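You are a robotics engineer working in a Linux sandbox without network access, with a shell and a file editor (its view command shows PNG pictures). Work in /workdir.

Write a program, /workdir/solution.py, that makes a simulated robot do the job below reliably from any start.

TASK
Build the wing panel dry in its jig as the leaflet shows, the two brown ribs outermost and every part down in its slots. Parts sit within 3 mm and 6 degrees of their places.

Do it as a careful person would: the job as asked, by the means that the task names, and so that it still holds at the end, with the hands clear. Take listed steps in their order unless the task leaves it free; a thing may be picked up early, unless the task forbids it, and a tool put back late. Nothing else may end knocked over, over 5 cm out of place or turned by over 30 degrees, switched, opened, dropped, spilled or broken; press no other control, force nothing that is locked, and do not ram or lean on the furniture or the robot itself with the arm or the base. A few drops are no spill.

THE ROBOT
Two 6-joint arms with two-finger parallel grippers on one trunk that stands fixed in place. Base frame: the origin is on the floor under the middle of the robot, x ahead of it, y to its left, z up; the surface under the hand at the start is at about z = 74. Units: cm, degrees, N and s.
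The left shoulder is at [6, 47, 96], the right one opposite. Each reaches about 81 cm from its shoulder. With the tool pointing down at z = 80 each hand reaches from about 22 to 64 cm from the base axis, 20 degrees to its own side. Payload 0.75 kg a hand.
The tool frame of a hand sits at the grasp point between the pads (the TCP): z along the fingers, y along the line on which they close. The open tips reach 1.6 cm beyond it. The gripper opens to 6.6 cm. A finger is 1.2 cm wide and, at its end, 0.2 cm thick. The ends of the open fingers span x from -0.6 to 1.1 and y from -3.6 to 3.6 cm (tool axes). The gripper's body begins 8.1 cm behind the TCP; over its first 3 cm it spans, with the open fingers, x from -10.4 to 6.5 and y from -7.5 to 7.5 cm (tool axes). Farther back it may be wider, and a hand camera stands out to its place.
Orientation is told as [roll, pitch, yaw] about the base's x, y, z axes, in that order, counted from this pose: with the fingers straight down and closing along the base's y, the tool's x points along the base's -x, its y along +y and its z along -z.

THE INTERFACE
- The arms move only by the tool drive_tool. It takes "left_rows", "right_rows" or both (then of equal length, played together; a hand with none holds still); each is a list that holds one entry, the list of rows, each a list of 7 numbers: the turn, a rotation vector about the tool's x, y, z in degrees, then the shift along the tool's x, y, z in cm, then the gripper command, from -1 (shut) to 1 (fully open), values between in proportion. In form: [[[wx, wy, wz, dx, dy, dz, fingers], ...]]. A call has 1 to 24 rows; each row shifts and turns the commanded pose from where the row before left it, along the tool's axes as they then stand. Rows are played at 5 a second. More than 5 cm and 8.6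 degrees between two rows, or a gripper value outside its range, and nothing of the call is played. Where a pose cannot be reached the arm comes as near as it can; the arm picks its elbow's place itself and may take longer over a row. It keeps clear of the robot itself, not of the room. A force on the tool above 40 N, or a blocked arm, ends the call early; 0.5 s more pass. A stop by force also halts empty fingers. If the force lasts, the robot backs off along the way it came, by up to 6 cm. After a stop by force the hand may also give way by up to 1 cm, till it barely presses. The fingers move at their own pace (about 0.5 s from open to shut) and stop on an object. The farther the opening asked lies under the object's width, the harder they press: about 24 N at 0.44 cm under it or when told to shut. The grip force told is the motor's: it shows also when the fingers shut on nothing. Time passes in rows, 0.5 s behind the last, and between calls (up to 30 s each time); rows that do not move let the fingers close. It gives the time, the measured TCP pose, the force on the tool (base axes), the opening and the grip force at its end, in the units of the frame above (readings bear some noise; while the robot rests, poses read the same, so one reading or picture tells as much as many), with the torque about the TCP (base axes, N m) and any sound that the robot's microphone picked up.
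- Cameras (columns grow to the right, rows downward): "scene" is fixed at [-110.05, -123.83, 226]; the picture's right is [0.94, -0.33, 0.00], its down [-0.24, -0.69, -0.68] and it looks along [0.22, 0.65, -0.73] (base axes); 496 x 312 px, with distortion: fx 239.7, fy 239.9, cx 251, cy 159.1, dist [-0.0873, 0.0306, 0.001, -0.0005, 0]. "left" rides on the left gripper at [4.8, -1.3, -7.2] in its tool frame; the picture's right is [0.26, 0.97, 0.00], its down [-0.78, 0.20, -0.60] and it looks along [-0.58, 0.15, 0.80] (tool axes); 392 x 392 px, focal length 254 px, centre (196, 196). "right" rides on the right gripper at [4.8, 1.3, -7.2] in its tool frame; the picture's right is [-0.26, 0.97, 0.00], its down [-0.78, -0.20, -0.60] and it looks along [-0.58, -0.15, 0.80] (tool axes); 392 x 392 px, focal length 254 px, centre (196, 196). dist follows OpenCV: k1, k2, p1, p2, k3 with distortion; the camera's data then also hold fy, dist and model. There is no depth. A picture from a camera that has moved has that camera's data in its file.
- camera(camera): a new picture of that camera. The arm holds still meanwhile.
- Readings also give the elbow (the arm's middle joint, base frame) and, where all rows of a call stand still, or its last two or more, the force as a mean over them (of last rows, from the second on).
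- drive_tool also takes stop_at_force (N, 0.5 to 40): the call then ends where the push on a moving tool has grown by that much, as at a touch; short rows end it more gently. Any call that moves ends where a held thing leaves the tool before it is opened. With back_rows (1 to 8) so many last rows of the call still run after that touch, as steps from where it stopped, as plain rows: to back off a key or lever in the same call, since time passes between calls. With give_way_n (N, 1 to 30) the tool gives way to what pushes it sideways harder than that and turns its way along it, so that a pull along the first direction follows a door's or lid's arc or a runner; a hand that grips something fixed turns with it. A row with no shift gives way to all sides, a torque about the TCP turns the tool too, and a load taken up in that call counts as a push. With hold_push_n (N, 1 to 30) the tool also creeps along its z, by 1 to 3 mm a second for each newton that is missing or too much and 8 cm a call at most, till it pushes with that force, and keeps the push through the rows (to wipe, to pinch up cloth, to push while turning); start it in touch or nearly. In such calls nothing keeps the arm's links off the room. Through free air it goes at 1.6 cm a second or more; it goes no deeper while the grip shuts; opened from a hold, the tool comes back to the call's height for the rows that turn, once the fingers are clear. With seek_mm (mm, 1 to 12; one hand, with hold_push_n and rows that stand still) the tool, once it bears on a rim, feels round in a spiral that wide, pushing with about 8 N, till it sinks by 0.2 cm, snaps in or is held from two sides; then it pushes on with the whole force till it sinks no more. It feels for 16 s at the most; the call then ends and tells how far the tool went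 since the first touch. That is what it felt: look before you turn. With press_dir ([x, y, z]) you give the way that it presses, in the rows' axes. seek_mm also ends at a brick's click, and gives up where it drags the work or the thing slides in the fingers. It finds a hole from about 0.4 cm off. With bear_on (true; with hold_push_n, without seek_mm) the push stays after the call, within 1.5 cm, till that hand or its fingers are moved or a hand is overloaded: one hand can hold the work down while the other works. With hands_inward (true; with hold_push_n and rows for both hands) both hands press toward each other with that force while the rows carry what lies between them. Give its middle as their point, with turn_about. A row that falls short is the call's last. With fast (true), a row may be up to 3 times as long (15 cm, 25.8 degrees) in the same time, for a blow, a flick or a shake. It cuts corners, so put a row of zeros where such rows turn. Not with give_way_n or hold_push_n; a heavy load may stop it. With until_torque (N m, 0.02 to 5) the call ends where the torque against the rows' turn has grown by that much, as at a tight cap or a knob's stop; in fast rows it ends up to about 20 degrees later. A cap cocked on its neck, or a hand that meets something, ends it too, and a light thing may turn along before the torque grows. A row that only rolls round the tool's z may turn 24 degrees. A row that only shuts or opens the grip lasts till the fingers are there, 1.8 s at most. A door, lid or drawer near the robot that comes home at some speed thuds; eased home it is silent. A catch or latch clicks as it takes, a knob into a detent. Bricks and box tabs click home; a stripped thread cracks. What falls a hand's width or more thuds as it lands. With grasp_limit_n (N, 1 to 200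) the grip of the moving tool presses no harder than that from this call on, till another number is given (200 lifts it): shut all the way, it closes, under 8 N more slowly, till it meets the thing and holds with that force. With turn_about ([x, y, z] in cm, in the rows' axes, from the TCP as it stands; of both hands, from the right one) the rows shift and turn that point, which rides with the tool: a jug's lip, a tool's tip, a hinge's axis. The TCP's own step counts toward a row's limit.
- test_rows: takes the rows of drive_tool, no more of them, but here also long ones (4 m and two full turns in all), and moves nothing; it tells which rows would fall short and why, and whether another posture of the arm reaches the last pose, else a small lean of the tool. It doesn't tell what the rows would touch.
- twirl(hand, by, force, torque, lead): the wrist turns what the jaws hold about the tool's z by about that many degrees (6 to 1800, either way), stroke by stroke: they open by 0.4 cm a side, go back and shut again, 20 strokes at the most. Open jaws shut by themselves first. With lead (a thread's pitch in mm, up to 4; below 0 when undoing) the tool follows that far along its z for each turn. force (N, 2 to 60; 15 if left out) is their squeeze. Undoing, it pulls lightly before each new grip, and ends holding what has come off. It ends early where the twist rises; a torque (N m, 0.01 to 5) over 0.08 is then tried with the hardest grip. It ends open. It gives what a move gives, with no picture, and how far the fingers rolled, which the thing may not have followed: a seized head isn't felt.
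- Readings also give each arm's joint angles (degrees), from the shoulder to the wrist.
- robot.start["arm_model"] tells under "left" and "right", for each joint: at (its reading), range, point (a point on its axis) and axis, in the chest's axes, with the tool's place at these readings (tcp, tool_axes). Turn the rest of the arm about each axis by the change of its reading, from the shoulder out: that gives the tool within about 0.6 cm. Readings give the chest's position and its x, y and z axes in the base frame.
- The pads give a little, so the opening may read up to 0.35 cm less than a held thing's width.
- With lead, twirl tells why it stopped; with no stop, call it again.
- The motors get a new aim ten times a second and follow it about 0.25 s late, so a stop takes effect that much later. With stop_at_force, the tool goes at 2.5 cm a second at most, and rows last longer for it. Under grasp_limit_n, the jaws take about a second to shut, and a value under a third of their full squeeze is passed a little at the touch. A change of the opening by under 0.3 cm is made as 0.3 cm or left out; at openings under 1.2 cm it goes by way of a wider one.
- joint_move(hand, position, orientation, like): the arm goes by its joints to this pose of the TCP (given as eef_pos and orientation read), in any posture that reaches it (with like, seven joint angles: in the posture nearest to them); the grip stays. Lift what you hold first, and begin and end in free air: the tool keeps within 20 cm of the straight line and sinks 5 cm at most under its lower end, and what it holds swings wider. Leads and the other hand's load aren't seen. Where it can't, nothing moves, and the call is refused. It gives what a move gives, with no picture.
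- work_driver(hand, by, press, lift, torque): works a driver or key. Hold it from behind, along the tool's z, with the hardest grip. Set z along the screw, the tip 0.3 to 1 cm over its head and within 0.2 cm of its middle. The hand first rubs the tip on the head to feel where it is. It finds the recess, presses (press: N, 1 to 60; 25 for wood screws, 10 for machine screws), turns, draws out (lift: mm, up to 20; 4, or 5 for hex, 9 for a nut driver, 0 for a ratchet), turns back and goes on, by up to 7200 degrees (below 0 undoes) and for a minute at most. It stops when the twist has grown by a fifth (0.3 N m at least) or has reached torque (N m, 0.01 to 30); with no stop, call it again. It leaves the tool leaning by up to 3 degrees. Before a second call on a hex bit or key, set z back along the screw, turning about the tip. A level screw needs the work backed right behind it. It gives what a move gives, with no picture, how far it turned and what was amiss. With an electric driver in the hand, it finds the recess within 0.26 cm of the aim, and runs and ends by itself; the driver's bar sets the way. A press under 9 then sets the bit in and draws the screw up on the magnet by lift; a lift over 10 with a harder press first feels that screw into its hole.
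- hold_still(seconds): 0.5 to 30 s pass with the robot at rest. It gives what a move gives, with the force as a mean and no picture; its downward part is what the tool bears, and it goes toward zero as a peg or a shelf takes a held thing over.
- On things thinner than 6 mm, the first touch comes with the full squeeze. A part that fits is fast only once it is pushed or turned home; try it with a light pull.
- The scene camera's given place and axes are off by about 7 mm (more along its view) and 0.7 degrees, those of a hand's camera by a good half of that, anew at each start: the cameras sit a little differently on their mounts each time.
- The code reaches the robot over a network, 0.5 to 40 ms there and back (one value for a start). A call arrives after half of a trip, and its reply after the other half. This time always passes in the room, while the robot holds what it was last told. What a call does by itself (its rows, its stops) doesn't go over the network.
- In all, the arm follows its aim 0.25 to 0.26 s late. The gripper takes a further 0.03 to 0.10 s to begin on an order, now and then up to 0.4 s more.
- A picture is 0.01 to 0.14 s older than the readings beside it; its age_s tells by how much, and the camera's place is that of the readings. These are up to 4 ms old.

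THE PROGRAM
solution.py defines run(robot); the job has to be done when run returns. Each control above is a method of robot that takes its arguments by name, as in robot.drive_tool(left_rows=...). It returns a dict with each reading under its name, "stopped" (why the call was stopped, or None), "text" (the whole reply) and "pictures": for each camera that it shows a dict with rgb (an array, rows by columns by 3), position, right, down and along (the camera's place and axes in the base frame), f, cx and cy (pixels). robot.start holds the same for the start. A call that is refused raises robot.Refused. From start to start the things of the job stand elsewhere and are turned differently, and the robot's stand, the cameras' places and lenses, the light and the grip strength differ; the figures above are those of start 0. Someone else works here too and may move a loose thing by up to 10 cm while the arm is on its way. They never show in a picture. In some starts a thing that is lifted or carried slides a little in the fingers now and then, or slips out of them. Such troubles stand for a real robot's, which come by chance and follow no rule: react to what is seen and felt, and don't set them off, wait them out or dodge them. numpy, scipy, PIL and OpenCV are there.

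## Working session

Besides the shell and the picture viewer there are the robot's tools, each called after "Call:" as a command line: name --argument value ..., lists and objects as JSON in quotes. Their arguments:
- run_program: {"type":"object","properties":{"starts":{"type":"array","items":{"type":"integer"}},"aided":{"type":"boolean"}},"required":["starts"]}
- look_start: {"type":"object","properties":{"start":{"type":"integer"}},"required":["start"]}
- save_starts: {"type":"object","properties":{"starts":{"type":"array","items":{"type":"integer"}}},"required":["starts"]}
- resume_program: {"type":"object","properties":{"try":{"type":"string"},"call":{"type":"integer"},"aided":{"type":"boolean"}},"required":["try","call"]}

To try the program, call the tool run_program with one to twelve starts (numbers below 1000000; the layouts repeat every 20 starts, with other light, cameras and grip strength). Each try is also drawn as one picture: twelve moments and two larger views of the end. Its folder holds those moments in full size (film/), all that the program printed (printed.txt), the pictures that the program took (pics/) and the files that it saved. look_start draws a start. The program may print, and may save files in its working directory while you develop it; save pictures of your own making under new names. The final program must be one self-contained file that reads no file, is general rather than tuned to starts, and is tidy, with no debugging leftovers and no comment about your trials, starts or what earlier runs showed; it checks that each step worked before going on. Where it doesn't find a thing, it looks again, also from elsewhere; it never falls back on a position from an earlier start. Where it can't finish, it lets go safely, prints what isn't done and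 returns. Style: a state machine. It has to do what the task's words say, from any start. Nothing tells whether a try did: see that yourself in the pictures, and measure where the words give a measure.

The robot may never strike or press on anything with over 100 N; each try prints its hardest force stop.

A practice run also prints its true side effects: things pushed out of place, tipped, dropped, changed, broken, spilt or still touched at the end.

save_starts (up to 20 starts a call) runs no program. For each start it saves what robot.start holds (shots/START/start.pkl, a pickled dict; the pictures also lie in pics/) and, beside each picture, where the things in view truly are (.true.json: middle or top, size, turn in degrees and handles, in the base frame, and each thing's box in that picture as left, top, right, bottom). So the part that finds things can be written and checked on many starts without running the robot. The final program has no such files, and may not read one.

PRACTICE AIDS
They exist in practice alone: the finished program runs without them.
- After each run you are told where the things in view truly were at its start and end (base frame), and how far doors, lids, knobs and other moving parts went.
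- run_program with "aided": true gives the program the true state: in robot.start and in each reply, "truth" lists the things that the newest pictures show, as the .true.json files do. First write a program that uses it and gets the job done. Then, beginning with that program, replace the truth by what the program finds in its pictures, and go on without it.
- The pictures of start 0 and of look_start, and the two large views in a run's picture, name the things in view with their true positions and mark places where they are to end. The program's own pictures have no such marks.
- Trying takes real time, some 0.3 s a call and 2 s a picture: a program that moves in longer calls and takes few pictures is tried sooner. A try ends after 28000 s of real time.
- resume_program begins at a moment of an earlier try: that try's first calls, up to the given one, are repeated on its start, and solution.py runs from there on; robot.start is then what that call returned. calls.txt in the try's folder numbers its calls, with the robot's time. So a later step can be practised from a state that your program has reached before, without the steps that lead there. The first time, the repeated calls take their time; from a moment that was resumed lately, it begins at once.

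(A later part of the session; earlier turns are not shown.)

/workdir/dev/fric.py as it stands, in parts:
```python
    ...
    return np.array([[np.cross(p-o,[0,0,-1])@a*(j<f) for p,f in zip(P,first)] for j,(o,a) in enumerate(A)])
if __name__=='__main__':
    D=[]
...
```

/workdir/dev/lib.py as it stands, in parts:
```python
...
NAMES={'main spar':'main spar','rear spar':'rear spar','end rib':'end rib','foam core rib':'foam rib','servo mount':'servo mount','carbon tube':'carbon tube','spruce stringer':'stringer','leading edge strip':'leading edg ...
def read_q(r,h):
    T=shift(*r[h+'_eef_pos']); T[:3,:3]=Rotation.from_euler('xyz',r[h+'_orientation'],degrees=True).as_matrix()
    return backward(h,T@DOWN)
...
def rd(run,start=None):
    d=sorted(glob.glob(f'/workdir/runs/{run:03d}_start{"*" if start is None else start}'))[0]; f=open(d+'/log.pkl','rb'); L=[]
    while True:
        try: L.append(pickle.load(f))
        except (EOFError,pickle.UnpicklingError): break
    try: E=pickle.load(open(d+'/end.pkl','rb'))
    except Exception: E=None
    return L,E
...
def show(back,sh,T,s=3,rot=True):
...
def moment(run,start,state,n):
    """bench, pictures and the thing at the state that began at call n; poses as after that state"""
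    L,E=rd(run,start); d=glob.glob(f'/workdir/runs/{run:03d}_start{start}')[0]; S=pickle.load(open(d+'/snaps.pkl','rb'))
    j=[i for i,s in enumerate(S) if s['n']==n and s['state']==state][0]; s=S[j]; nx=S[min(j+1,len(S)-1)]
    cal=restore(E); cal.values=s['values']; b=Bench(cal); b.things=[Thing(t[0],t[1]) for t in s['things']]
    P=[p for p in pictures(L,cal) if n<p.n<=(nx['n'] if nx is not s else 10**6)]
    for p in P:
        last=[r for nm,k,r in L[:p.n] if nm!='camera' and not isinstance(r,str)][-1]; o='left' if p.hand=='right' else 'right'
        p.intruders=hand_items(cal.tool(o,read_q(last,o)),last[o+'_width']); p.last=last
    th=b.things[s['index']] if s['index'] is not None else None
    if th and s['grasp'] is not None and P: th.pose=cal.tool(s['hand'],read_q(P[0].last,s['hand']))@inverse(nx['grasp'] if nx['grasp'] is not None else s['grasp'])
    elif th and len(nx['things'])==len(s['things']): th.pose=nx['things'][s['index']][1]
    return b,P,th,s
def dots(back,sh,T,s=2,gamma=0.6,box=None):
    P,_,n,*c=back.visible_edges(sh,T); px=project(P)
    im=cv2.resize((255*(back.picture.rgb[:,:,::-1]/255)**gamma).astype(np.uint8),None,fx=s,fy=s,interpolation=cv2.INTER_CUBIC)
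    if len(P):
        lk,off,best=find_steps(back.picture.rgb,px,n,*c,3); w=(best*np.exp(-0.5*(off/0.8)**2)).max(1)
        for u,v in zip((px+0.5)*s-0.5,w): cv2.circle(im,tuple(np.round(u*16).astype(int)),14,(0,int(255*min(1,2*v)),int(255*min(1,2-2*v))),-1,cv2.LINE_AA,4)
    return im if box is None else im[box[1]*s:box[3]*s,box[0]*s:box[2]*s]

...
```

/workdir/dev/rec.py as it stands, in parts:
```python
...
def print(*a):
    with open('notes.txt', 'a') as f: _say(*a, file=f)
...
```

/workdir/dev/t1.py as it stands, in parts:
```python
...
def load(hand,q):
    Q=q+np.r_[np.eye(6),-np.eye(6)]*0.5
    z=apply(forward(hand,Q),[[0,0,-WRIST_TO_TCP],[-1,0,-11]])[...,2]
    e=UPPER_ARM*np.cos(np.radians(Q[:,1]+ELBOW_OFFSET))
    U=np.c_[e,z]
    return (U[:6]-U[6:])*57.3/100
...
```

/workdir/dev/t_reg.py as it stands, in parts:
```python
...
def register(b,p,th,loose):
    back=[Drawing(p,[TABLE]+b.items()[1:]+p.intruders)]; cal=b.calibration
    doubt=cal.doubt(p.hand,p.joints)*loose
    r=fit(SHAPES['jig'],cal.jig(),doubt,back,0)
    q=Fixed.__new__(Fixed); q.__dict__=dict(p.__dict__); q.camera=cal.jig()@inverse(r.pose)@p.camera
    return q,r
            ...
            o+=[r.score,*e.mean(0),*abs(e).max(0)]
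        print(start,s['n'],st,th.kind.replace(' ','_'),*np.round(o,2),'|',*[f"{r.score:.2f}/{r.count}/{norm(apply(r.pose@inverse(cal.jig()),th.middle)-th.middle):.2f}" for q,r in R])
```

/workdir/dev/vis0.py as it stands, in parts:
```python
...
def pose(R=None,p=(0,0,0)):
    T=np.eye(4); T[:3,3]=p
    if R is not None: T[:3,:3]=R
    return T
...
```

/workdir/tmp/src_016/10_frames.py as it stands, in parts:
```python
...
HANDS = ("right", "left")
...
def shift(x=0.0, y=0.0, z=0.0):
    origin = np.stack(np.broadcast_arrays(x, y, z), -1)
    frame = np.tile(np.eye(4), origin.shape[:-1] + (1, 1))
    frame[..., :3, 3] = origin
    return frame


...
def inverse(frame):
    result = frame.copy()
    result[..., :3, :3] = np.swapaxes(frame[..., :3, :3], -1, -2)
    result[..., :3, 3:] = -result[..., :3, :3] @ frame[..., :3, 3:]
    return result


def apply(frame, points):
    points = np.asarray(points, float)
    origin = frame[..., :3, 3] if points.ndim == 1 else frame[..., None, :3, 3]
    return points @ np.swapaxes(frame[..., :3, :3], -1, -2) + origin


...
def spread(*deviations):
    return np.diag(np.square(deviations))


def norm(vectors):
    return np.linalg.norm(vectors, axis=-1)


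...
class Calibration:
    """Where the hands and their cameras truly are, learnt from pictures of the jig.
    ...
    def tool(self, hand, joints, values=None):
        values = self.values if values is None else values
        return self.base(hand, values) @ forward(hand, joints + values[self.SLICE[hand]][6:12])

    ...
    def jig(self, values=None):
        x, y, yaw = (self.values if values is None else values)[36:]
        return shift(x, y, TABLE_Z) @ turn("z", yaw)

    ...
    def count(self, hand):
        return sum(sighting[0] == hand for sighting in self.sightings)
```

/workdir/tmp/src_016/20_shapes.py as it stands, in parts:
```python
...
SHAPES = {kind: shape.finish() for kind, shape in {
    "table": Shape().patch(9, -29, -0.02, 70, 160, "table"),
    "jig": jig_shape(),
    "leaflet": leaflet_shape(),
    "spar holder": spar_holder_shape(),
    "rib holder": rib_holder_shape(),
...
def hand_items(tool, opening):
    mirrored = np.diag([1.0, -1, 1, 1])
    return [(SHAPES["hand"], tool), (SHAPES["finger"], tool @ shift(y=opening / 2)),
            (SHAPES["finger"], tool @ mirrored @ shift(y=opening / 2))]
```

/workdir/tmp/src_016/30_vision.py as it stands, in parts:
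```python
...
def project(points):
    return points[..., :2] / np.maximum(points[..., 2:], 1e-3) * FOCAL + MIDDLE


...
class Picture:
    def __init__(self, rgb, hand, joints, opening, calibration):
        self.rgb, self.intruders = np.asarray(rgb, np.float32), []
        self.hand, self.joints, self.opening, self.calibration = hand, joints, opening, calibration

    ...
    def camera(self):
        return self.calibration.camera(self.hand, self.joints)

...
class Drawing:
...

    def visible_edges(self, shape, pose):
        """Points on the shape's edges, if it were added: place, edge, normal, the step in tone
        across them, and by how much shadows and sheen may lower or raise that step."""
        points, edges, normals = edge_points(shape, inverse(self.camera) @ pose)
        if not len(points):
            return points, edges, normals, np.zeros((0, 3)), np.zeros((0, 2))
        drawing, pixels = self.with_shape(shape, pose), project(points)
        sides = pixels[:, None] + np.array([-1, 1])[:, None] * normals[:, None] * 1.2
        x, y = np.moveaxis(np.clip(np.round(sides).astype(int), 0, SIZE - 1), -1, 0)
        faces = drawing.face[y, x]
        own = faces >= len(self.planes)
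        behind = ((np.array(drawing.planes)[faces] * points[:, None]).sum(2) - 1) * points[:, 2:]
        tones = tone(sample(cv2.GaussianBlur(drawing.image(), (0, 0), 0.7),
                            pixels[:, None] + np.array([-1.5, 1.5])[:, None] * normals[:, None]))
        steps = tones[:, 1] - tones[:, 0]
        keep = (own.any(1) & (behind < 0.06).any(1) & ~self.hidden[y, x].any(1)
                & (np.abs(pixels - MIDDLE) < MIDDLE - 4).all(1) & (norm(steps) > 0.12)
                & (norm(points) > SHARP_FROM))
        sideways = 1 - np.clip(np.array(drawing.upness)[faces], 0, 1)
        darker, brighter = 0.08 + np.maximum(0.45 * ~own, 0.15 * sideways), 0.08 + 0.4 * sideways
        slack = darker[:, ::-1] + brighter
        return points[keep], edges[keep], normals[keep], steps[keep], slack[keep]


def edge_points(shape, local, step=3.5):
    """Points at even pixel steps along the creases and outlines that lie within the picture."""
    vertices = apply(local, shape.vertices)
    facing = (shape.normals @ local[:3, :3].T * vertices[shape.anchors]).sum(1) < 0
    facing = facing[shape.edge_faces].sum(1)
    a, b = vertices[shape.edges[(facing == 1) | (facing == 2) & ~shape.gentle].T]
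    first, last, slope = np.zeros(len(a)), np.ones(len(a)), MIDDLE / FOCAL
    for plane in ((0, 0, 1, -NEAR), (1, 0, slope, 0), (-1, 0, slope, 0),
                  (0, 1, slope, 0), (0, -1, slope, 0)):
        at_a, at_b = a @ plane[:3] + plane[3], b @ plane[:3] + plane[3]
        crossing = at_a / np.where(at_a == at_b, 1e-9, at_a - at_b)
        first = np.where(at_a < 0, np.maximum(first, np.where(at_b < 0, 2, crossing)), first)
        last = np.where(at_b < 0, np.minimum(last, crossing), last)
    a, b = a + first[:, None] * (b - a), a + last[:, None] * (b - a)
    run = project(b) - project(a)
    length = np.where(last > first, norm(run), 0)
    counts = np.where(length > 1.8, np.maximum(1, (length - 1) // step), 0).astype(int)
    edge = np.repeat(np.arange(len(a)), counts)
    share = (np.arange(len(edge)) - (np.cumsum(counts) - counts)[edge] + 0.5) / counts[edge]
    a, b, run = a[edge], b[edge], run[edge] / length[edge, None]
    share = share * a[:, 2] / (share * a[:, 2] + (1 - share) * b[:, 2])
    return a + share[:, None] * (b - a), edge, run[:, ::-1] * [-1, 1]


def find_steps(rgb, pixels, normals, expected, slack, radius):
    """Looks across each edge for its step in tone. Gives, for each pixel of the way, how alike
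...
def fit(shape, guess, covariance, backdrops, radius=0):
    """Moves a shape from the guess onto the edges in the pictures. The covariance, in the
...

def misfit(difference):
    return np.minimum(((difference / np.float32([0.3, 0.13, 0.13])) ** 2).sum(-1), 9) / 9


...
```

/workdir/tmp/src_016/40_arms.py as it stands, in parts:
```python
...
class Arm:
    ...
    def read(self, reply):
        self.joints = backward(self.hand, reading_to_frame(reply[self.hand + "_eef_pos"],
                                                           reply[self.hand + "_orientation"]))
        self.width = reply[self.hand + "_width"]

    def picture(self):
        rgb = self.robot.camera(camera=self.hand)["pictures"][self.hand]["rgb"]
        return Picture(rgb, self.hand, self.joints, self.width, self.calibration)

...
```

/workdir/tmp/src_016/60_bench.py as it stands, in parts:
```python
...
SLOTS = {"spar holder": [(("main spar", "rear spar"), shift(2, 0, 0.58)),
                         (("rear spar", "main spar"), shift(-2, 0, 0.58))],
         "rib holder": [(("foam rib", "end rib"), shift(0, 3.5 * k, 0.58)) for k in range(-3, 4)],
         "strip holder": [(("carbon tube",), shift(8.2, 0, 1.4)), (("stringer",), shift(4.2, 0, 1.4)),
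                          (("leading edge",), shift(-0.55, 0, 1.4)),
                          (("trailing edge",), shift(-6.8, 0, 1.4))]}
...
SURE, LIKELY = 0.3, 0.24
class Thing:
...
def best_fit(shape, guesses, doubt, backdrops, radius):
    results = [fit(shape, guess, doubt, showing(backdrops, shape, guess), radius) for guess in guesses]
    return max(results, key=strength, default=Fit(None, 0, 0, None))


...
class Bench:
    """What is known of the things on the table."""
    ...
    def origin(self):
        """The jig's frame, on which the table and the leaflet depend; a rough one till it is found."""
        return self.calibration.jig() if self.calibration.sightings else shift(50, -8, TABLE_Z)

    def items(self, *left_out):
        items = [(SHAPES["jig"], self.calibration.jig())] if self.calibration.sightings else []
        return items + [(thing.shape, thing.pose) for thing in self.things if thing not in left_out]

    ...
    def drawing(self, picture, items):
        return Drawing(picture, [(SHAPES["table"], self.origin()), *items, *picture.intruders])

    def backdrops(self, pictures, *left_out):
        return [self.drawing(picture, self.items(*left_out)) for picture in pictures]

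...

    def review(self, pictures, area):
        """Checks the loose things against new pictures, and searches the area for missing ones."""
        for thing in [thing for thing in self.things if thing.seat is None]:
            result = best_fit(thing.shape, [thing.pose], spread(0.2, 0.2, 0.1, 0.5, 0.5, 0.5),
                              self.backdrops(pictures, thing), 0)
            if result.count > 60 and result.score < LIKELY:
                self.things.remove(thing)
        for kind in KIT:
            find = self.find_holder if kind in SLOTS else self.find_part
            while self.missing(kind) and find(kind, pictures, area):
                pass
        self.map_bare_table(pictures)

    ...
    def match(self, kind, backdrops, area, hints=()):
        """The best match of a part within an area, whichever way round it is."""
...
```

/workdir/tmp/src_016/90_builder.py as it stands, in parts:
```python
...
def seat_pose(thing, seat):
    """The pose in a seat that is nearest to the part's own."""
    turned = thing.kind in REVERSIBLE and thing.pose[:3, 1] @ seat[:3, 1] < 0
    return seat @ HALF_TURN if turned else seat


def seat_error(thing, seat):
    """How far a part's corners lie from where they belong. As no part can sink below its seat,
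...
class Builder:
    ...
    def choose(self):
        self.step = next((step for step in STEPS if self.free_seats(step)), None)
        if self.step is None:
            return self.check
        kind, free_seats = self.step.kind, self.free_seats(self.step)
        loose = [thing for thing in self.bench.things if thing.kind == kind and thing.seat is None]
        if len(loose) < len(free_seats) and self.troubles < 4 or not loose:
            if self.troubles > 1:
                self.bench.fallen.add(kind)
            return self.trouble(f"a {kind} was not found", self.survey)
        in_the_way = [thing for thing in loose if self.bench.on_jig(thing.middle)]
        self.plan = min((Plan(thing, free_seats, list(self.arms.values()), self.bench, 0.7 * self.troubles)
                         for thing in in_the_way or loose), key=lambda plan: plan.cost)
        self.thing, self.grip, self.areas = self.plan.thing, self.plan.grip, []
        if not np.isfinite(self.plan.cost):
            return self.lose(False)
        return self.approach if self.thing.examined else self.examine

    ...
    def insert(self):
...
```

```bash
cd /workdir; cat > dev/cases.py <<'E'
# caches recorded moments with the truth: python3 dev/cases.py RUN starts
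import lib
from lib import *
def true_jig(cal):
    x,y=cal.jig()[:2,3]; return shift(51.2+5*round((x-51.2)/5),-3.45+5*round((y+3.45)/5),74)
def truth_of(L,n,th,cal):
    M=cal.jig()@inverse(true_jig(cal))
    for k in range(n,max(n-3,0),-1):
        r=L[k][2]; c=[t for t in (r.get('truth') or []) if NAMES.get(t['name'])==th.kind] if isinstance(r,dict) else []
        if c: return min(((apply(M,t['centre']),t['yaw'],t['tilt']) for t in c),key=lambda t:norm(t[0]-th.middle))
if __name__=='__main__':
  run=int(sys.argv[1]); _rd=rd
  for start in map(int,sys.argv[2:]):
    S=pickle.load(open(glob.glob(f'/workdir/runs/{run:03d}_start{start}')[0]+'/snaps.pkl','rb'))
    c=_rd(run,start); lib.rd=lambda *a:c; out=[]
    for s in S:
        st=s['state']
        if st not in('examine','approach','aim','inspect','check') or s['index'] is None: continue
        try: b,P,th,s=moment(run,start,st,s['n'])
        except Exception as e: print(start,st,s['n'],repr(e)); continue
        if not P: continue
        cal=b.calibration; T=[truth_of(c[0],P[-1].n,t,cal) or truth_of(c[0],P[0].n,t,cal) or truth_of(c[0],P[len(P)//2].n,t,cal) for t in b.things]
        s=dict(s); s['bare']=None
        out.append(dict(snap=s,start=start,run=run,pose=th.pose,truth=T,cov=cal.covariance,pics=[(p.rgb.astype(np.uint8),p.hand,p.joints,p.opening,read_q(p.last,'left' if p.hand=='right' else 'right'),p.last[('left' if p.hand=='right' else 'right')+'_width']) for p in P]))
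    pickle.dump(out,open(f'/workdir/tmp/cases_{run}_{start}.pkl','wb'))
def cases(run,start):
    for c in pickle.load(open(f'/workdir/tmp/cases_{run}_{start}.pkl','rb')):
        s=c['snap']; cal=Calibration(); cal.values=s['values']; cal.covariance=c['cov']; cal.sightings=[(h,) for h in HANDS*7]
        b=Bench(cal); b.things=[Thing(t[0],t[1]) for t in s['things']]
        for t,x in zip(b.things,s['things']): t.seat=x[2]
        P=[]
        for rgb,h,q,w,oq,ow in c['pics']:
            p=Picture(rgb,h,q,w,cal); p.intruders=hand_items(cal.tool('left' if h=='right' else 'right',oq),ow); P.append(p)
        yield c,s,b,P,b.things[s['index']]
E
(python3 dev/cases.py 16 20 24 26 28 32 37 &  python3 dev/cases.py 15 0 1 2 3 4 5 6 7; wait); ls -la tmp/cases*; df -h . | tail -1
```

```text
-rw-r--r-- 1 agent agent 48874654 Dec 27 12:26 tmp/cases_15_0.pkl
-rw-r--r-- 1 agent agent 74976003 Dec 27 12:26 tmp/cases_15_1.pkl
-rw-r--r-- 1 agent agent 63334303 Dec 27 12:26 tmp/cases_15_2.pkl
-rw-r--r-- 1 agent agent 62375704 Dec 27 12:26 tmp/cases_15_3.pkl
-rw-r--r-- 1 agent agent 62335760 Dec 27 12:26 tmp/cases_15_4.pkl
-rw-r--r-- 1 agent agent 55384873 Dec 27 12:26 tmp/cases_15_5.pkl
-rw-r--r-- 1 agent agent 56840531 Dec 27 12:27 tmp/cases_15_6.pkl
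-rw-r--r-- 1 agent agent 53046051 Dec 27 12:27 tmp/cases_15_7.pkl
-rw-r--r-- 1 agent agent 57265577 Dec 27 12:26 tmp/cases_16_20.pkl
-rw-r--r-- 1 agent agent 74464095 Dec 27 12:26 tmp/cases_16_24.pkl
-rw-r--r-- 1 agent agent 57288487 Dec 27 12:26 tmp/cases_16_26.pkl
-rw-r--r-- 1 agent agent 67965633 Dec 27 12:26 tmp/cases_16_28.pkl
-rw-r--r-- 1 agent agent 61465622 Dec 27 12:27 tmp/cases_16_32.pkl
-rw-r--r-- 1 agent agent 56863623 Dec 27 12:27 tmp/cases_16_37.pkl
/dev/vda        252G  4.7G   77G   6% /
```

```bash
cd /workdir; python3 - <<'E'
def sub(f,a,b,n=1):
    s=open(f).read(); assert s.count(a)==1,(f,a,s.count(a)); s=s.replace(a,b); open(f,'w').write(s)
f='src/30_vision.py'
sub(f,'''        self.rgb, self.intruders = np.asarray(rgb, np.float32), []
''','''        self.rgb, self.intruders, self.correction = np.asarray(rgb, np.float32), [], np.eye(4)
''')
sub(f,'return self.calibration.camera(self.hand, self.joints)','return self.calibration.camera(self.hand, self.joints) @ self.correction')
sub(f,'def visible_edges(self, shape, pose):','def visible_edges(self, shape, pose, step=3.5):')
sub(f,'edge_points(shape, inverse(self.camera) @ pose)','edge_points(shape, inverse(self.camera) @ pose, step)')
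sub(f,'def edge_points(shape, local, step=3.5):','def edge_points(shape, local, step):')
sub(f,'''def misfit(difference):''','''def lengthwise_error(shape, pose, backdrops, reach=10.0):
    """How far a strip has to move along its length to where its sides begin and end."""
    half, slides = shape.high[1], np.arange(-reach, reach, 0.04)
    stretched, gains = pose @ np.diag([1, 1 + reach / half, 1, 1]), -1.5 * np.abs(slides)
    for backdrop in backdrops:
        points, edges, normals, *looks = backdrop.visible_edges(shape, stretched, 1.0)
        if len(points):
            _, offsets, likeness = find_steps(backdrop.picture.rgb, project(points), normals, *looks, 3)
            support = (likeness * np.exp(-0.5 * (offsets / 1.5) ** 2)).max(1)
            along = apply(inverse(pose) @ backdrop.camera, points)[:, 1]
            within = np.abs(along) < half
            level = (np.bincount(edges, support * within) / (np.bincount(edges, within) + 1))[edges]
            gains += (np.abs(along - slides[:, None]) < half) @ (level * (support - level / 2))
    return slides[gains.argmax()]


def misfit(difference):''')
f='src/60_bench.py'
sub(f,'''    def review(self, pictures, area):''','''    def register(self, picture):
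        """Corrects the camera's place for this one picture, if that shows enough of the jig."""
        doubt = 4 * self.calibration.doubt(picture.hand, picture.joints)
        result = fit(SHAPES["jig"], self.origin(), doubt, [self.drawing(picture, self.items()[1:])])
        if result.score > SURE and result.count > 150:
            picture.correction = inverse(picture.camera) @ self.origin() @ inverse(result.pose) @ picture.camera
        return picture

    def review(self, pictures, area):''')
E
cat > dev/t_ax.py <<'E'
from cases import *
for a in sys.argv[1:]:
  run,start=map(int,a.split(':'))
  for c,s,b,P,th in cases(run,start):
    st=s['state']; todo=[(t,c['truth'][i]) for i,t in enumerate(b.things) if t.length>25 and t.kind not in SLOTS and (t is th and st!='check' or st=='check' and t.seat is not None)]
    if not todo: continue
    if st!='check': th.pose=c['pose']
    if st=='check' or s['seat'] is not None and st in('aim','inspect'):
        for p in P:
            if st!='aim' or p.hand!=s['hand']: b.register(p)
    for t,T in todo:
        if T is None: continue
        B=b.backdrops(P,t); r=fit(t.shape,t.pose,spread(0.1,0.05,0.1,0.5,1,0.5),B)
        e0=(t.middle-T[0])@t.pose[:3,1]; out=[]
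        for d in (0,-1.3,0.6):
            g=r.pose@shift(y=d); g=g@shift(y=lengthwise_error(t.shape,g,B)); r2=fit(t.shape,g,spread(0.1,0.15,0.1,0.5,1,0.5),B)
            out+=[(apply(x,t.shape.centre)-T[0])@t.pose[:3,1] for x in (g,r2.pose)]
        print(run,start,s['n'],st,t.kind.replace(' ','_'),len(P),f'{r.score:.2f}',*np.round([e0]+out,2))
E
dev/par dev/t_ax.py 16:20 16:24 16:26 16:28 16:32 16:37 15:1 15:2 15:3 15:4 > tmp/ax.txt; cat > dev/t_axs.py <<'E'
import numpy as np,collections
np.set_printoptions(suppress=True,precision=2,linewidth=200)
D=collections.defaultdict(list)
for l in open('/workdir/tmp/ax.txt'):
    w=l.split()
    if len(w)!=14: print(l,end=''); continue
    D[w[4],w[3]].append([float(x) for x in w[7:]])
for k,v in sorted(D.items()):
    v=np.abs(v); print(k[0][:7],k[1][:5],len(v),'med',np.median(v,0),'>0.3',(v>0.3).sum(0))
E
python3 dev/t_axs.py
```

```text
carbon_ aim 11 med [0.03 0.08 0.04 0.12 0.04 0.11 0.04] >0.3 [1 1 0 2 2 3 2]
carbon_ appro 11 med [0.09 0.52 0.5  0.61 0.53 0.47 0.39] >0.3 [ 3 10  9 11  9  9  9]
carbon_ check 13 med [0.05 0.15 0.03 0.15 0.05 0.17 0.03] >0.3 [3 1 1 1 1 1 1]
carbon_ exami 10 med [0.07 0.12 0.06 0.1  0.04 0.15 0.07] >0.3 [3 0 0 1 1 0 0]
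carbon_ inspe 12 med [0.11 0.11 0.04 0.15 0.05 0.13 0.05] >0.3 [1 1 1 2 2 3 3]
leading aim 22 med [0.06 0.17 0.12 0.73 0.59 0.27 0.21] >0.3 [ 1  6  6 14 14 10  9]
leading appro 18 med [0.07 0.53 0.46 1.13 1.08 0.57 0.51] >0.3 [ 2 14 14 16 16 14 14]
leading check 13 med [0.04 0.1  0.04 0.15 0.04 0.15 0.05] >0.3 [0 0 0 1 0 0 0]
leading exami 11 med [0.05 0.06 0.04 0.1  0.05 0.07 0.05] >0.3 [2 0 0 1 0 0 0]
leading inspe 17 med [0.1  0.14 0.14 0.16 0.11 0.22 0.28] >0.3 [0 6 6 6 6 8 8]
main_sp aim 10 med [0.05 0.06 0.04 0.14 0.05 0.12 0.04] >0.3 [0 0 0 3 1 3 0]
main_sp appro 10 med [0.04 0.06 0.04 1.07 0.91 0.44 0.08] >0.3 [0 1 1 8 6 7 3]
main_sp check 13 med [0.1  0.04 0.07 0.11 0.02 0.07 0.07] >0.3 [1 0 0 2 1 0 0]
main_sp exami 10 med [0.05 0.04 0.05 0.1  0.05 0.07 0.04] >0.3 [0 0 0 0 0 0 0]
main_sp inspe 10 med [0.17 0.02 0.04 0.15 0.04 0.11 0.05] >0.3 [0 0 0 3 0 3 0]
rear_sp aim 11 med [0.05 0.05 0.05 0.12 0.06 0.14 0.06] >0.3 [0 0 0 2 1 2 1]
rear_sp appro 12 med [0.06 0.06 0.06 0.2  0.08 0.54 0.22] >0.3 [0 0 0 4 3 7 5]
rear_sp check 13 med [0.12 0.07 0.05 0.1  0.04 0.07 0.05] >0.3 [0 0 0 0 0 0 0]
rear_sp exami 12 med [0.08 0.08 0.08 0.1  0.07 0.1  0.07] >0.3 [1 0 0 0 0 0 0]
rear_sp inspe 11 med [0.12 0.09 0.03 0.12 0.05 0.07 0.04] >0.3 [0 0 0 2 1 1 0]
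stringe aim 11 med [0.04 0.05 0.02 0.07 0.05 0.09 0.03] >0.3 [1 0 0 0 0 0 0]
stringe appro 10 med [0.09 0.06 0.06 0.11 0.1  0.35 0.29] >0.3 [1 1 1 4 4 6 5]
stringe check 13 med [0.24 0.11 0.05 0.09 0.07 0.1  0.05] >0.3 [6 0 0 0 0 0 0]
stringe exami 10 med [0.07 0.06 0.07 0.06 0.07 0.08 0.08] >0.3 [1 0 0 0 0 0 0]
stringe inspe 11 med [0.15 0.11 0.07 0.09 0.07 0.08 0.07] >0.3 [1 0 0 1 1 1 1]
trailin aim 26 med [0.06 0.1  0.06 0.1  0.09 0.11 0.07] >0.3 [0 0 0 3 2 4 2]
trailin appro 20 med [0.04 0.08 0.06 0.14 0.1  0.11 0.08] >0.3 [0 0 0 2 2 3 3]
trailin check 13 med [0.08 0.08 0.05 0.09 0.05 0.08 0.05] >0.3 [0 1 0 1 0 1 0]
trailin exami 16 med [0.03 0.04 0.04 0.06 0.04 0.04 0.04] >0.3 [0 0 0 0 0 0 0]
trailin inspe 23 med [0.05 0.06 0.04 0.07 0.04 0.05 0.04] >0.3 [0 1 0 2 1 2 1]
```

```bash
cd /workdir; cat > dev/t_ax.py <<'E'
from cases import *
def ends(shape,pose,backdrops):
    tot=[]
    for backdrop in backdrops:
        points, edges, normals, *looks = backdrop.visible_edges(shape, pose, 1.0)
        if len(points):
            m=np.abs(apply(inverse(pose) @ backdrop.camera, points)[:, 1])>shape.high[1]-0.005
            if m.any():
                _, offsets, likeness = find_steps(backdrop.picture.rgb, project(points[m]), normals[m], *[x[m] for x in looks], 3)
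                tot+=list((likeness * np.exp(-0.5 * (offsets / 1.5) ** 2)).max(1))
    return np.sum(tot),len(tot)
for a in sys.argv[1:]:
  run,start=map(int,a.split(':'))
  for c,s,b,P,th in cases(run,start):
    st=s['state']; todo=[(t,c['truth'][i]) for i,t in enumerate(b.things) if t.length>25 and t.kind not in SLOTS and (t is th and st!='check' or st=='check' and t.seat is not None)]
    if not todo: continue
    if st!='check': th.pose=c['pose']
    if st=='check' or s['seat'] is not None and st in('aim','inspect'):
        for p in P:
            if st!='aim' or p.hand!=s['hand']: b.register(p)
    for t,T in todo:
        if T is None: continue
        B=b.backdrops(P,t); D=spread(0.1,0.15,0.1,0.5,1,0.5); r=fit(t.shape,t.pose,D,B)
        e0=(apply(r.pose,t.shape.centre)-T[0])@t.pose[:3,1]
        for d in (0,-1.3,0.6,2.4):
            g=fit(t.shape,r.pose@shift(y=d-e0),D,B).pose; r2=fit(t.shape,g@shift(y=lengthwise_error(t.shape,g,B)),D,B)
            print(run,start,s['n'],st,t.kind.replace(' ','_'),len(P),d,*np.round([(apply(x,t.shape.centre)-T[0])@t.pose[:3,1] for x in (g,r2.pose)]+[*ends(t.shape,g,B),*ends(t.shape,r2.pose,B)],2))
E
dev/par dev/t_ax.py 16:20 16:24 16:26 16:28 16:32 16:37 15:1 15:2 15:3 15:4 > tmp/ax.txt; cat > dev/t_axs.py <<'E'
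import numpy as np,collections
np.set_printoptions(suppress=True,precision=2,linewidth=200)
D=collections.defaultdict(list)
for l in open('/workdir/tmp/ax.txt'):
    w=l.split()
    if len(w)!=13: print(l,end=''); continue
    D[w[4],w[3]].append([float(x) for x in w[6:]])
for k,v in sorted(D.items()):
    v=np.array(v); d,e0,e1,s0,n0,s1,n1=v.T; o=[]
    for acc in (d*0>0,d*0==0,s1-0.15*n1>s0-0.15*n0+1,(s1>1.5*s0+2)&(s1>0.15*n1)):
        bad=np.abs(np.where(acc,e1,e0))>0.25; o.append(np.array([bad[d==x].sum() for x in (0,0.6,-1.3,2.4)]))
    print(k[0][:7],k[1][:5],len(v)//4,*o,'end supp',np.percentile((s0/(n0+1))[d==0],[10,50]),np.median(n0))
E
python3 dev/t_axs.py
```

```text
carbon_ aim 11 [ 0 10 11 11] [1 2 2 3] [0 2 3 3] [0 4 7 3] end supp [0.57 0.67] 6.0
carbon_ appro 11 [ 0 11 11 11] [9 8 9 8] [ 1 10 10  8] [ 1 11 11 10] end supp [0.19 0.72] 12.0
carbon_ check 13 [ 0  3 13 13] [1 1 1 1] [0 1 1 1] [0 1 1 1] end supp [0.79 0.86] 32.0
carbon_ exami 10 [ 0  5 10 10] [0 1 1 1] [0 1 1 1] [0 2 1 1] end supp [0.63 0.81] 29.0
carbon_ inspe 12 [ 0  6 12 12] [0 2 2 2] [0 2 2 2] [0 4 2 2] end supp [0.56 0.73] 15.5
leading aim 22 [ 0 20 22 22] [ 7 10 12  9] [ 0 14 12  9] [ 0 16 12 11] end supp [0.4  0.66] 43.0
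leading appro 18 [ 0 18 18 18] [12  5 17 12] [ 0 17 17 12] [ 0 18 17 13] end supp [0.82 0.84] 51.5
leading check 13 [ 0  5 13 13] [0 0 0 0] [0 0 0 0] [0 3 1 0] end supp [0.54 0.63] 124.5
leading exami 11 [ 0  3 11 11] [0 0 0 0] [0 0 0 0] [0 2 0 0] end supp [0.76 0.79] 96.5
leading inspe 17 [ 0 13 17 17] [ 6  7  7 11] [ 0 12  7 11] [ 0 13  7 11] end supp [0.54 0.67] 57.0
main_sp aim 10 [ 0  1 10 10] [0 0 1 2] [0 0 1 2] [0 0 1 3] end supp [0.64 0.74] 27.0
main_sp appro 10 [ 0  8 10 10] [1 4 6 5] [0 5 6 5] [0 8 9 8] end supp [0.43 0.53] 40.5
main_sp check 13 [ 0  1 13 13] [0 0 0 2] [0 0 0 4] [0 0 0 5] end supp [0.52 0.6 ] 73.0
main_sp exami 10 [ 0  0 10 10] [0 0 0 0] [0 0 0 0] [0 0 0 1] end supp [0.29 0.54] 92.0
main_sp inspe 10 [ 0  0 10 10] [0 0 1 3] [0 0 2 3] [0 0 6 4] end supp [0.49 0.61] 53.5
rear_sp aim 11 [ 0  4 11 11] [0 1 1 1] [0 1 1 1] [0 1 1 1] end supp [0.51 0.76] 12.5
rear_sp appro 12 [ 0  9 12 12] [0 2 5 8] [0 4 5 8] [0 7 7 9] end supp [0.58 0.71] 26.0
rear_sp check 13 [ 0  3 13 13] [0 0 0 0] [0 0 0 0] [0 0 0 2] end supp [0.52 0.58] 46.0
rear_sp exami 12 [ 0  0 12 12] [0 0 0 0] [0 0 0 0] [0 0 0 0] end supp [0.59 0.66] 65.0
rear_sp inspe 11 [ 0  1 11 11] [0 1 1 2] [0 1 2 2] [0 1 7 2] end supp [0.54 0.58] 28.0
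stringe aim 11 [ 0 10 11 11] [0 0 0 0] [0 1 0 0] [0 1 0 0] end supp [0.56 0.7 ] 8.0
stringe appro 10 [ 0 10 10 10] [0 6 5 4] [0 7 5 5] [0 7 7 7] end supp [0.  0.7] 15.0
stringe check 13 [ 0  8 13 13] [0 1 0 0] [0 1 0 0] [0 2 0 0] end supp [0.57 0.7 ] 47.5
stringe exami 10 [ 0 10 10 10] [0 1 0 0] [0 1 0 0] [0 2 0 0] end supp [0.57 0.65] 43.0
stringe inspe 11 [ 0  8 11 11] [0 1 1 1] [0 1 1 1] [0 2 1 2] end supp [0.59 0.7 ] 23.0
trailin aim 26 [ 0 22 26 26] [0 2 2 1] [0 2 2 1] [0 2 2 2] end supp [0.63 0.82] 127.0
trailin appro 20 [ 0 20 20 20] [0 5 4 4] [0 5 4 4] [0 5 4 4] end supp [0.79 0.91] 59.0
trailin check 13 [ 0  0 13 13] [0 0 0 0] [0 0 0 0] [0 0 0 0] end supp [0.84 0.88] 189.0
trailin exami 16 [ 0  5 16 16] [0 0 0 0] [0 0 0 0] [0 0 0 0] end supp [0.83 0.91] 179.0
trailin inspe 23 [ 0  7 23 23] [0 2 2 1] [0 2 2 1] [0 2 2 1] end supp [0.8  0.86] 172.5
```

```bash
cd /workdir; cat > dev/t_ax.py <<'E'
from cases import *
def supports(shape,pose,backdrops,stretch):
    rows=[]
    for k,backdrop in enumerate(backdrops):
        points, edges, normals, *looks = backdrop.visible_edges(shape, pose@np.diag([1,stretch,1,1]), 1.0)
        if len(points):
            _, offsets, likeness = find_steps(backdrop.picture.rgb, project(points), normals, *looks, 4)
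            rows.append((apply(inverse(pose) @ backdrop.camera, points)[:, 1],edges*len(backdrops)+k,(likeness * np.exp(-0.5 * (offsets / 2) ** 2)).max(1)))
    return [np.concatenate(c) for c in zip(*rows)] or (np.zeros(0),np.zeros(0,int),np.zeros(0))
out=[]
for a in sys.argv[1:]:
  run,start=map(int,a.split(':'))
  for c,s,b,P,th in cases(run,start):
    st=s['state']; todo=[(t,c['truth'][i]) for i,t in enumerate(b.things) if t.length>25 and t.kind not in SLOTS and (t is th and st!='check' or st=='check' and t.seat is not None)]
    if not todo: continue
    if st!='check': th.pose=c['pose']
    if st=='check' or s['seat'] is not None and st in('aim','inspect'):
        for p in P:
            if st!='aim' or p.hand!=s['hand']: b.register(p)
    for t,T in todo:
        if T is None: continue
        B=b.backdrops(P,t); D=spread(0.1,0.15,0.1,0.5,1,0.5); r=fit(t.shape,t.pose,D,B)
        e0=(apply(r.pose,t.shape.centre)-T[0])@t.pose[:3,1]; g=r.pose@shift(y=-e0); half=t.shape.high[1]
        S=np.arange(-5,5.01,0.2); E=[]
        for x in S:
            al,_,su=supports(t.shape,g@shift(y=x),B,1); m=np.abs(al)>half-0.005; E.append((su[m].sum(),m.sum()))
        out.append((run,start,s['n'],st,t.kind,half,S,np.array(E),supports(t.shape,g,B,1+8/half)))
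pickle.dump(out,open(f'tmp/ax_{sys.argv[1][3:]}.pkl','wb'))
E
rm -f tmp/ax_*.pkl; time dev/par dev/t_ax.py 16:20 16:24 16:26 16:28 16:32 16:37 15:1 15:2 15:3 15:4; cat > dev/t_axs.py <<'E'
import numpy as np,collections,pickle,glob
np.set_printoptions(suppress=True,precision=2,linewidth=200)
A=[x for f in glob.glob('/workdir/tmp/ax_*.pkl') for x in pickle.load(open(f,'rb'))]
def test(wside,base,pen,stay,verbose=False):
    D=collections.defaultdict(lambda:np.zeros(5,int))
    for run,start,n,st,kind,half,S,E,(al,ed,su) in A:
        for j,d in enumerate((0,0.6,-1.4,2.4)):
            w=np.abs(al-d)<half
            lv=(np.bincount(ed,su*w)/(np.bincount(ed,w)+1))[ed] if len(al) else su
            side=(np.abs(al-S[:,None])<half)@(lv*(su-lv/2))
            v=wside*side+E[:,0]-base*E[:,1]-pen*np.abs(S-d)-stay*(np.abs(S-d)>0.25)
            e=S[v.argmax()]; D[st if not verbose else (kind[:6],st[:4])][j]+=abs(e)>0.3
        D[st if not verbose else (kind[:6],st[:4])][4]+=1
    return D
for ws in (0,0.1,0.3,0.6):
  for base in (0.15,0.3):
    for pen,stay in ((0.5,0.5),(1,1.5)):
        print(ws,base,pen,stay,*[f'{k[:4]} {v}' for k,v in sorted(test(ws,base,pen,stay).items())])
E
python3 dev/t_axs.py
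```

```text
0 0.15 0.5 0.5 aim [ 3  5  6  5 91] appr [12 19 15 17 81] chec [12 14 14 14 78] exam [ 1  2  3  3 69] insp [ 2  6  6  6 84]
0 0.15 1 1.5 aim [ 1  9 10 13 91] appr [ 9 25 16 21 81] chec [ 9 12 13 13 78] exam [ 1  3  3  3 69] insp [ 1  4  7  8 84]
0 0.3 0.5 0.5 aim [ 2  5  5  6 91] appr [10 17 13 15 81] chec [ 9 10 11 10 78] exam [ 2  3  3  3 69] insp [ 0  4  5  5 84]
0 0.3 1 1.5 aim [ 0 10 10 12 91] appr [ 7 22 14 18 81] chec [ 7  9 11 10 78] exam [ 2  4  3  3 69] insp [ 0  5  5  5 84]
0.1 0.15 0.5 0.5 aim [ 2  5  5  5 91] appr [11 17 14 15 81] chec [ 8  8  8 12 78] exam [ 1  2  2  2 69] insp [ 1  4  5  4 84]
0.1 0.15 1 1.5 aim [ 0  9  7  9 91] appr [ 7 23 14 20 81] chec [ 7  8  8 12 78] exam [ 1  2  2  3 69] insp [ 1  4  6  6 84]
0.1 0.3 0.5 0.5 aim [ 2  5  5  6 91] appr [ 8 12 12 11 81] chec [ 5  7  8  8 78] exam [ 1  2  3  3 69] insp [ 0  4  5  4 84]
0.1 0.3 1 1.5 aim [ 0 10  7  9 91] appr [ 8 21 13 17 81] chec [ 5  6  7  8 78] exam [ 1  2  3  3 69] insp [ 0  3  5  4 84]
0.3 0.15 0.5 0.5 aim [ 1  4  4  5 91] appr [10 14 12 13 81] chec [ 4  5  5 10 78] exam [ 1  2  2  2 69] insp [ 1  4  5  4 84]
0.3 0.15 1 1.5 aim [ 0  8  5  8 91] appr [ 8 22 14 16 81] chec [ 3  4  5 10 78] exam [ 1  2  2  2 69] insp [ 1  4  5  4 84]
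0.3 0.3 0.5 0.5 aim [ 0  4  4  6 91] appr [ 8 11 10 10 81] chec [ 4  4  4  7 78] exam [ 1  2  2  2 69] insp [ 0  3  4  3 84]
0.3 0.3 1 1.5 aim [ 0  7  5  7 91] appr [ 8 21 12 13 81] chec [ 3  3  4  7 78] exam [ 1  2  2  2 69] insp [ 0  3  5  3 84]
0.6 0.15 0.5 0.5 aim [ 1  4  5  5 91] appr [ 8 13 12 11 81] chec [ 2  2  3  7 78] exam [ 1  2  2  2 69] insp [ 1  4  4  4 84]
0.6 0.15 1 1.5 aim [ 0  8  5  7 91] appr [ 8 18 14 13 81] chec [ 2  2  3  8 78] exam [ 1  2  1  2 69] insp [ 0  4  5  4 84]
0.6 0.3 0.5 0.5 aim [ 0  3  5  5 91] appr [ 8 12  9 10 81] chec [ 2  2  2  4 78] exam [ 1  2  2  2 69] insp [ 0  3  3  3 84]
0.6 0.3 1 1.5 aim [ 0  7  5  6 91] appr [ 6 17 12 12 81] chec [ 2  2  2  5 78] exam [ 1  2  1  2 69] insp [ 0  3  3  3 84]
real	5m7.303s
user	8m12.144s
sys	0m2.124s
```

```bash
cd /workdir; cat >> dev/t_axs.py <<'E'
print()
def test2(wside,base,pen,stay,two):
    D=collections.defaultdict(list)
    for run,start,n,st,kind,half,S,E,(al,ed,su) in A:
        for j,d in enumerate((0,0.6,-1.4,2.4)):
            w=np.abs(al-d)<half
            lv=(np.bincount(ed,su*w)/(np.bincount(ed,w)+1))[ed] if len(al) else su
            side=(np.abs(al-S[:,None])<half)@(lv*(su-lv/2))
            v=wside*side+E[:,0]-base*E[:,1]-pen*np.abs(S-d)-stay*(np.abs(S-d)>0.25)
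            e=S[v.argmax()]
            if abs(e)>0.3 and (st!='approach' or d==0): D[run,start,n,st,kind].append(f'{d}->{e:.1f} ends {E[25]} vs {E[v.argmax()]} side {side[25]-side[v.argmax()]:.0f}')
    for k,v in D.items(): print(*k,len(v),v[0])
test2(0.6,0.3,0.5,0.5,0)
E
python3 dev/t_axs.py | awk 'f; /^$/{f=1}'
```

```text
16 24 539 approach carbon tube 1 0->-0.8 ends [ 0.03 12.  ] vs [10.11 12.  ] side 1
16 24 550 aim carbon tube 1 -1.4->-0.8 ends [2.56 3.  ] vs [5.14 8.  ] side 1
16 24 610 inspect carbon tube 3 0.6->0.6 ends [0. 0.] vs [0. 0.] side 0
16 24 619 approach stringer 1 0->0.8 ends [0. 0.] vs [ 8.14 10.  ] side 4
16 24 873 check carbon tube 4 0->1.2 ends [ 4.65 23.  ] vs [ 9.81 13.  ] side 1
16 28 76 approach main spar 1 0->0.4 ends [19.34 34.  ] vs [22.66 30.  ] side 0
16 28 215 aim rear spar 3 0.6->0.6 ends [0. 0.] vs [0. 0.] side 0
16 28 725 examine carbon tube 3 0.6->0.4 ends [ 8.25 27.  ] vs [12.86 28.  ] side 0
16 28 731 approach carbon tube 1 0->0.4 ends [ 5.5 15. ] vs [12.6 15. ] side -3
16 28 742 aim carbon tube 1 -1.4->-4.8 ends [2.58 3.  ] vs [2.27 3.  ] side -4
16 28 766 approach stringer 1 0->-1.4 ends [0. 0.] vs [ 8. 12.] side 3
15 2 803 examine leading edge 4 0->-0.4 ends [28.76 84.  ] vs [43.86 86.  ] side -1
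15 2 811 approach leading edge 1 0->-0.4 ends [32.5 43. ] vs [33.9 37. ] side -3
15 2 829 aim leading edge 3 0.6->0.6 ends [0. 0.] vs [0. 0.] side 0
15 2 1006 aim trailing edge 3 0.6->0.6 ends [0. 0.] vs [0. 0.] side 0
15 2 1018 inspect trailing edge 3 0.6->0.6 ends [0. 0.] vs [0. 0.] side 0
16 26 643 approach carbon tube 1 0->0.6 ends [ 2.95 12.  ] vs [ 8.21 12.  ] side -1
16 26 790 check main spar 1 2.4->3.0 ends [24.93 43.  ] vs [43.07 65.  ] side 5
16 32 549 aim carbon tube 1 2.4->1.2 ends [2.3 3. ] vs [1.02 3.  ] side -2
16 32 608 inspect stringer 3 0.6->0.6 ends [0. 0.] vs [0. 0.] side 0
15 1 981 approach leading edge 1 0->0.4 ends [10.54 21.  ] vs [17.45 20.  ] side -1
15 1 1003 aim leading edge 1 2.4->2.4 ends [ 3.76 14.  ] vs [0. 3.] side 0
15 1 1121 check rear spar 1 2.4->2.8 ends [22.48 35.  ] vs [29.7 44. ] side 7
15 3 856 check main spar 4 0->2.8 ends [26.59 50.  ] vs [ 82.37 119.  ] side 40
```

```bash
cd /workdir; python3 - <<'E'
f='src/30_vision.py'; s=open(f).read()
a=s.index('def lengthwise_error'); b=s.index('def misfit(')
s=s[:a]+'''def edge_support(shape, pose, backdrops, stretch=1.0):
    """For points on the edges of a strip: their places along it, the numbers of their edges,
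    and how clearly the pictures show them."""
    rows = [(np.zeros(0), np.zeros(0, int), np.zeros(0))]
    for k, backdrop in enumerate(backdrops):
        points, edges, normals, *looks = backdrop.visible_edges(shape, pose * [1, stretch, 1, 1], 1.0)
        if len(points):
            _, offsets, likeness = find_steps(backdrop.picture.rgb, project(points), normals, *looks, 4)
            rows.append((apply(inverse(pose) @ backdrop.camera, points)[:, 1], edges * len(backdrops) + k,
                         (likeness * np.exp(-0.5 * (offsets / 2) ** 2)).max(1)))
    return map(np.concatenate, zip(*rows))


def find_ends(shape, match, backdrops, reach=10.0):
    """Moves the match of a strip along its length, to where its sides stop and its ends show."""
    half, slides = shape.high[1], np.arange(-reach, reach, 0.2)
    along, edges, support = edge_support(shape, match.pose, backdrops, 1 + reach / half)
    within = np.abs(along) < half
    usual = (np.bincount(edges, support * within) / (np.bincount(edges, within) + 1))[edges]
    by_sides = (0.6 * (np.abs(along - slides[:, None]) < half) @ (usual * (support - usual / 2))
                - 0.5 * np.abs(slides) - 0.5 * (np.abs(slides) > 0.25))

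    def worth(k):
        along, _, support = edge_support(shape, match.pose @ shift(y=slides[k]), backdrops)
        return by_sides[k] + (support - 0.3)[np.abs(along) > half - 0.005].sum()

    slide = slides[max(np.argsort(-by_sides)[:25], key=worth)]
    return fit(shape, match.pose @ shift(y=slide), match.covariance + spread(0, 0.2, 0, 0, 0, 0), backdrops)


'''+s[b:]
open(f,'w').write(s)
E
cat > dev/t_ck.py <<'E'
from cases import *
out=[]
for a in sys.argv[1:]:
  run,start=map(int,a.split(':'))
  for c,s,b,P,th in cases(run,start):
    st=s['state']
    if st not in('check','inspect') or s['seat'] is None: continue
    todo=[(t,c['truth'][i],t.seat if st=='check' else s['seat']) for i,t in enumerate(b.things) if (t is th and st!='check' or st=='check' and t.seat is not None)]
    J=b.origin()
    for t,x in zip(b.things,s['things']):
        if t.seat is not None and t is not th and seat_error(t,J@t.seat)<0.4: t.pose=seat_pose(t,J@t.seat)
    if st=='inspect': th.pose=c['pose']
    rows={}
    for reg in (0,1):
      if reg:
        for p in P: b.register(p)
      for t,T,seat in todo:
        if T is None: continue
        place=seat_pose(t,J@seat); e=np.abs(T[0]-apply(place,t.shape.centre)).max(); old=t.pose
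        for nm,PP in ((('c',P),) if st=='check' else (('i1',P[:2]),)+((('i2',P[:1]+P[2:]),) if len(P)>2 else ())):
          B=b.backdrops(PP,t); o=[]
          for guesses,doubt,radius in (([place], spread(0.15, 0.15, 0.15, 1, 1, 0.7), 10),([place, s['things'][b.things.index(t)][1]], spread(0.4, 0.5, 0.7, 5, 6, 2), 25)):
            r=best_fit(t.shape,guesses,doubt,B,radius)
            if r.count: t.pose=r.pose; o+=[r.score,r.count,seat_error(t,place),(apply(r.pose,t.shape.vertices)-apply(place,t.shape.vertices))[:,2].min()]; t.pose=old
            else: o+=[0,0,0,0]
          out.append((run,start,s['n'],nm,t.kind,reg,e,T[2],*o))
pickle.dump(out,open(f'tmp/ck_{sys.argv[1][3:]}.pkl','wb'))
E
rm -f tmp/ck_*; time dev/par dev/t_ck.py 16:20 16:24 16:26 16:28 16:32 16:37 15:1 15:2 15:3 15:4 15:5 15:7
```

```text
real	6m13.682s
user	9m50.099s
sys	0m23.378s
```

```bash
cd /workdir; cat > dev/t_cks.py <<'E'
import numpy as np,collections,pickle,glob
np.set_printoptions(suppress=True,precision=2,linewidth=200)
A=[x for f in glob.glob('/workdir/tmp/ck_*.pkl') for x in pickle.load(open(f,'rb'))]
for nm in ('i1','i2','c'):
  for reg in (0,1):
    R=[x for x in A if x[3]==nm and x[5]==reg]; v=np.array([x[6:] for x in R],float)
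    e,tilt,s0,n0,e0,z0,s1,n1,e1,z1=v.T; good=(e<0.2)&(tilt<3); bad=(e>0.33)|(tilt>5)
    o=[]
    for far in (s1>1.1*s0+0.01,(s1>1.1*s0+0.01)&(z1>-0.3),(s1>1.2*s0+0.02)&(z1>-0.3)):
        err=np.where(far,e1,e0); sc=np.where(far,s1,s0)
        o.append(f'falsealarm {((err>0.3)|(sc<0.24))[good].sum()} missed {((err<0.3)&(sc>0.24))[bad].sum()} |')
    print(nm,reg,'good',good.sum(),'bad',bad.sum(),'score',np.percentile(s0[good],[2,10,50]),'err',np.percentile(e0[good],[50,90,98]),*o)
print()
for x in A:
    run,start,n,nm,kind,reg,e,tilt,s0,n0,e0,z0,s1,n1,e1,z1=x
    if not reg: continue
    far=s1>1.1*s0+0.01 and z1>-0.3; err=e1 if far else e0; sc=s1 if far else s0
    ok=err<0.3 and sc>0.24
    if (e<0.2 and tilt<3 and not ok and nm!='i1') or ((e>0.33 or tilt>5) and ok): print(*x[:5],np.array(x[6:]))
E
python3 dev/t_cks.py
```

```text
i1 0 good 177 bad 16 score [0.3  0.38 0.48] err [0.08 0.14 0.22] falsealarm 5 missed 1 | falsealarm 4 missed 1 | falsealarm 3 missed 1 |
i1 1 good 177 bad 16 score [0.31 0.38 0.49] err [0.09 0.14 0.22] falsealarm 3 missed 1 | falsealarm 3 missed 1 | falsealarm 3 missed 1 |
i2 0 good 39 bad 15 score [0.31 0.34 0.46] err [0.1  0.16 0.31] falsealarm 2 missed 0 | falsealarm 2 missed 0 | falsealarm 2 missed 0 |
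i2 1 good 39 bad 15 score [0.34 0.39 0.47] err [0.1  0.18 0.24] falsealarm 0 missed 0 | falsealarm 0 missed 0 | falsealarm 0 missed 0 |
c 0 good 216 bad 7 score [0.22 0.28 0.4 ] err [0.11 0.22 0.38] falsealarm 15 missed 3 | falsealarm 15 missed 4 | falsealarm 15 missed 5 |
c 1 good 216 bad 7 score [0.25 0.33 0.45] err [0.09 0.16 0.21] falsealarm 3 missed 6 | falsealarm 3 missed 6 | falsealarm 3 missed 6 |

16 24 641 i1 stringer [  1.65   0.     0.54 515.     0.09   0.04   0.52 500.     0.81   0.02]
16 24 804 c stringer [  1.65   0.     0.49 922.     0.09  -0.03   0.52 918.     0.4   -0.04]
16 24 804 c servo mount [  0.1    0.     0.22 361.     0.12  -0.16   0.29 304.     0.37  -0.37]
16 24 826 c stringer [  1.65   0.     0.48 783.     0.09   0.04   0.49 807.     0.44   0.29]
16 24 847 c carbon tube [  0.09   0.     0.23 409.     0.64  -0.     0.32 357.     1.47  -2.22]
16 24 847 c stringer [  1.55   0.     0.66 849.     0.19  -0.03   0.65 822.     2.77  -0.04]
16 24 873 c stringer [  1.65   0.     0.56 879.     0.12   0.05   0.6  862.     2.04   0.02]
16 24 898 c stringer [  1.65   0.     0.47 801.     0.08  -0.03   0.49 903.     0.61  -0.14]
16 24 919 c stringer [  1.65   0.     0.57 778.     0.22  -0.03   0.54 789.     0.86  -0.06]
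15 4 799 c servo mount [  0.15   0.     0.23 319.     0.13   0.05   0.23 323.     0.19   0.06]
```

```bash
cd /workdir; ls runs/016_start32 | head -20; sed -n '741,746p' runs/016_start32/calls.txt | cut -c1-150; head -3 runs/016_start32/calls.txt | cut -c1-200; python3 - <<'E'
import sys; sys.path.insert(0,'/workdir/dev')
from lib import *
L,E=rd(16,32)
print([(n,L[n][0]) for n in range(740,746)]); print(list(L[743][2].keys()))
E
cat > dev/t_a.py <<'E'
from cases import *
ims=[]
for c,s,b,P,th in cases(16,32):
    if s['n']==787:
        th.pose=c['pose']; ims=[dots(x,th.shape,th.pose,s=2,gamma=0.9) for x in b.backdrops([P[0],P[2],P[3]],th)]
cv2.imwrite('tmp/a.png',np.hstack(ims))
E
python3 dev/t_a.py
```

```text
calls.txt
end.pkl
film
film.png
log.pkl
notes.txt
pics
printed.txt
snaps.pkl
solution.py
741 1357.4 s camera
742 1360.2 s drive_tool
743 1360.2 s camera
744 1366.6 s drive_tool
745 1371.9 s drive_tool
746 1373.4 s drive_tool
1 2.2 s joint_move
2 4.0 s joint_move
3 8.7 s drive_tool
[(740, 'drive_tool'), (741, 'camera'), (742, 'drive_tool'), (743, 'camera'), (744, 'drive_tool'), (745, 'drive_tool')]
['stopped', 'text', 'taken', 'truth', 'pictures']
```

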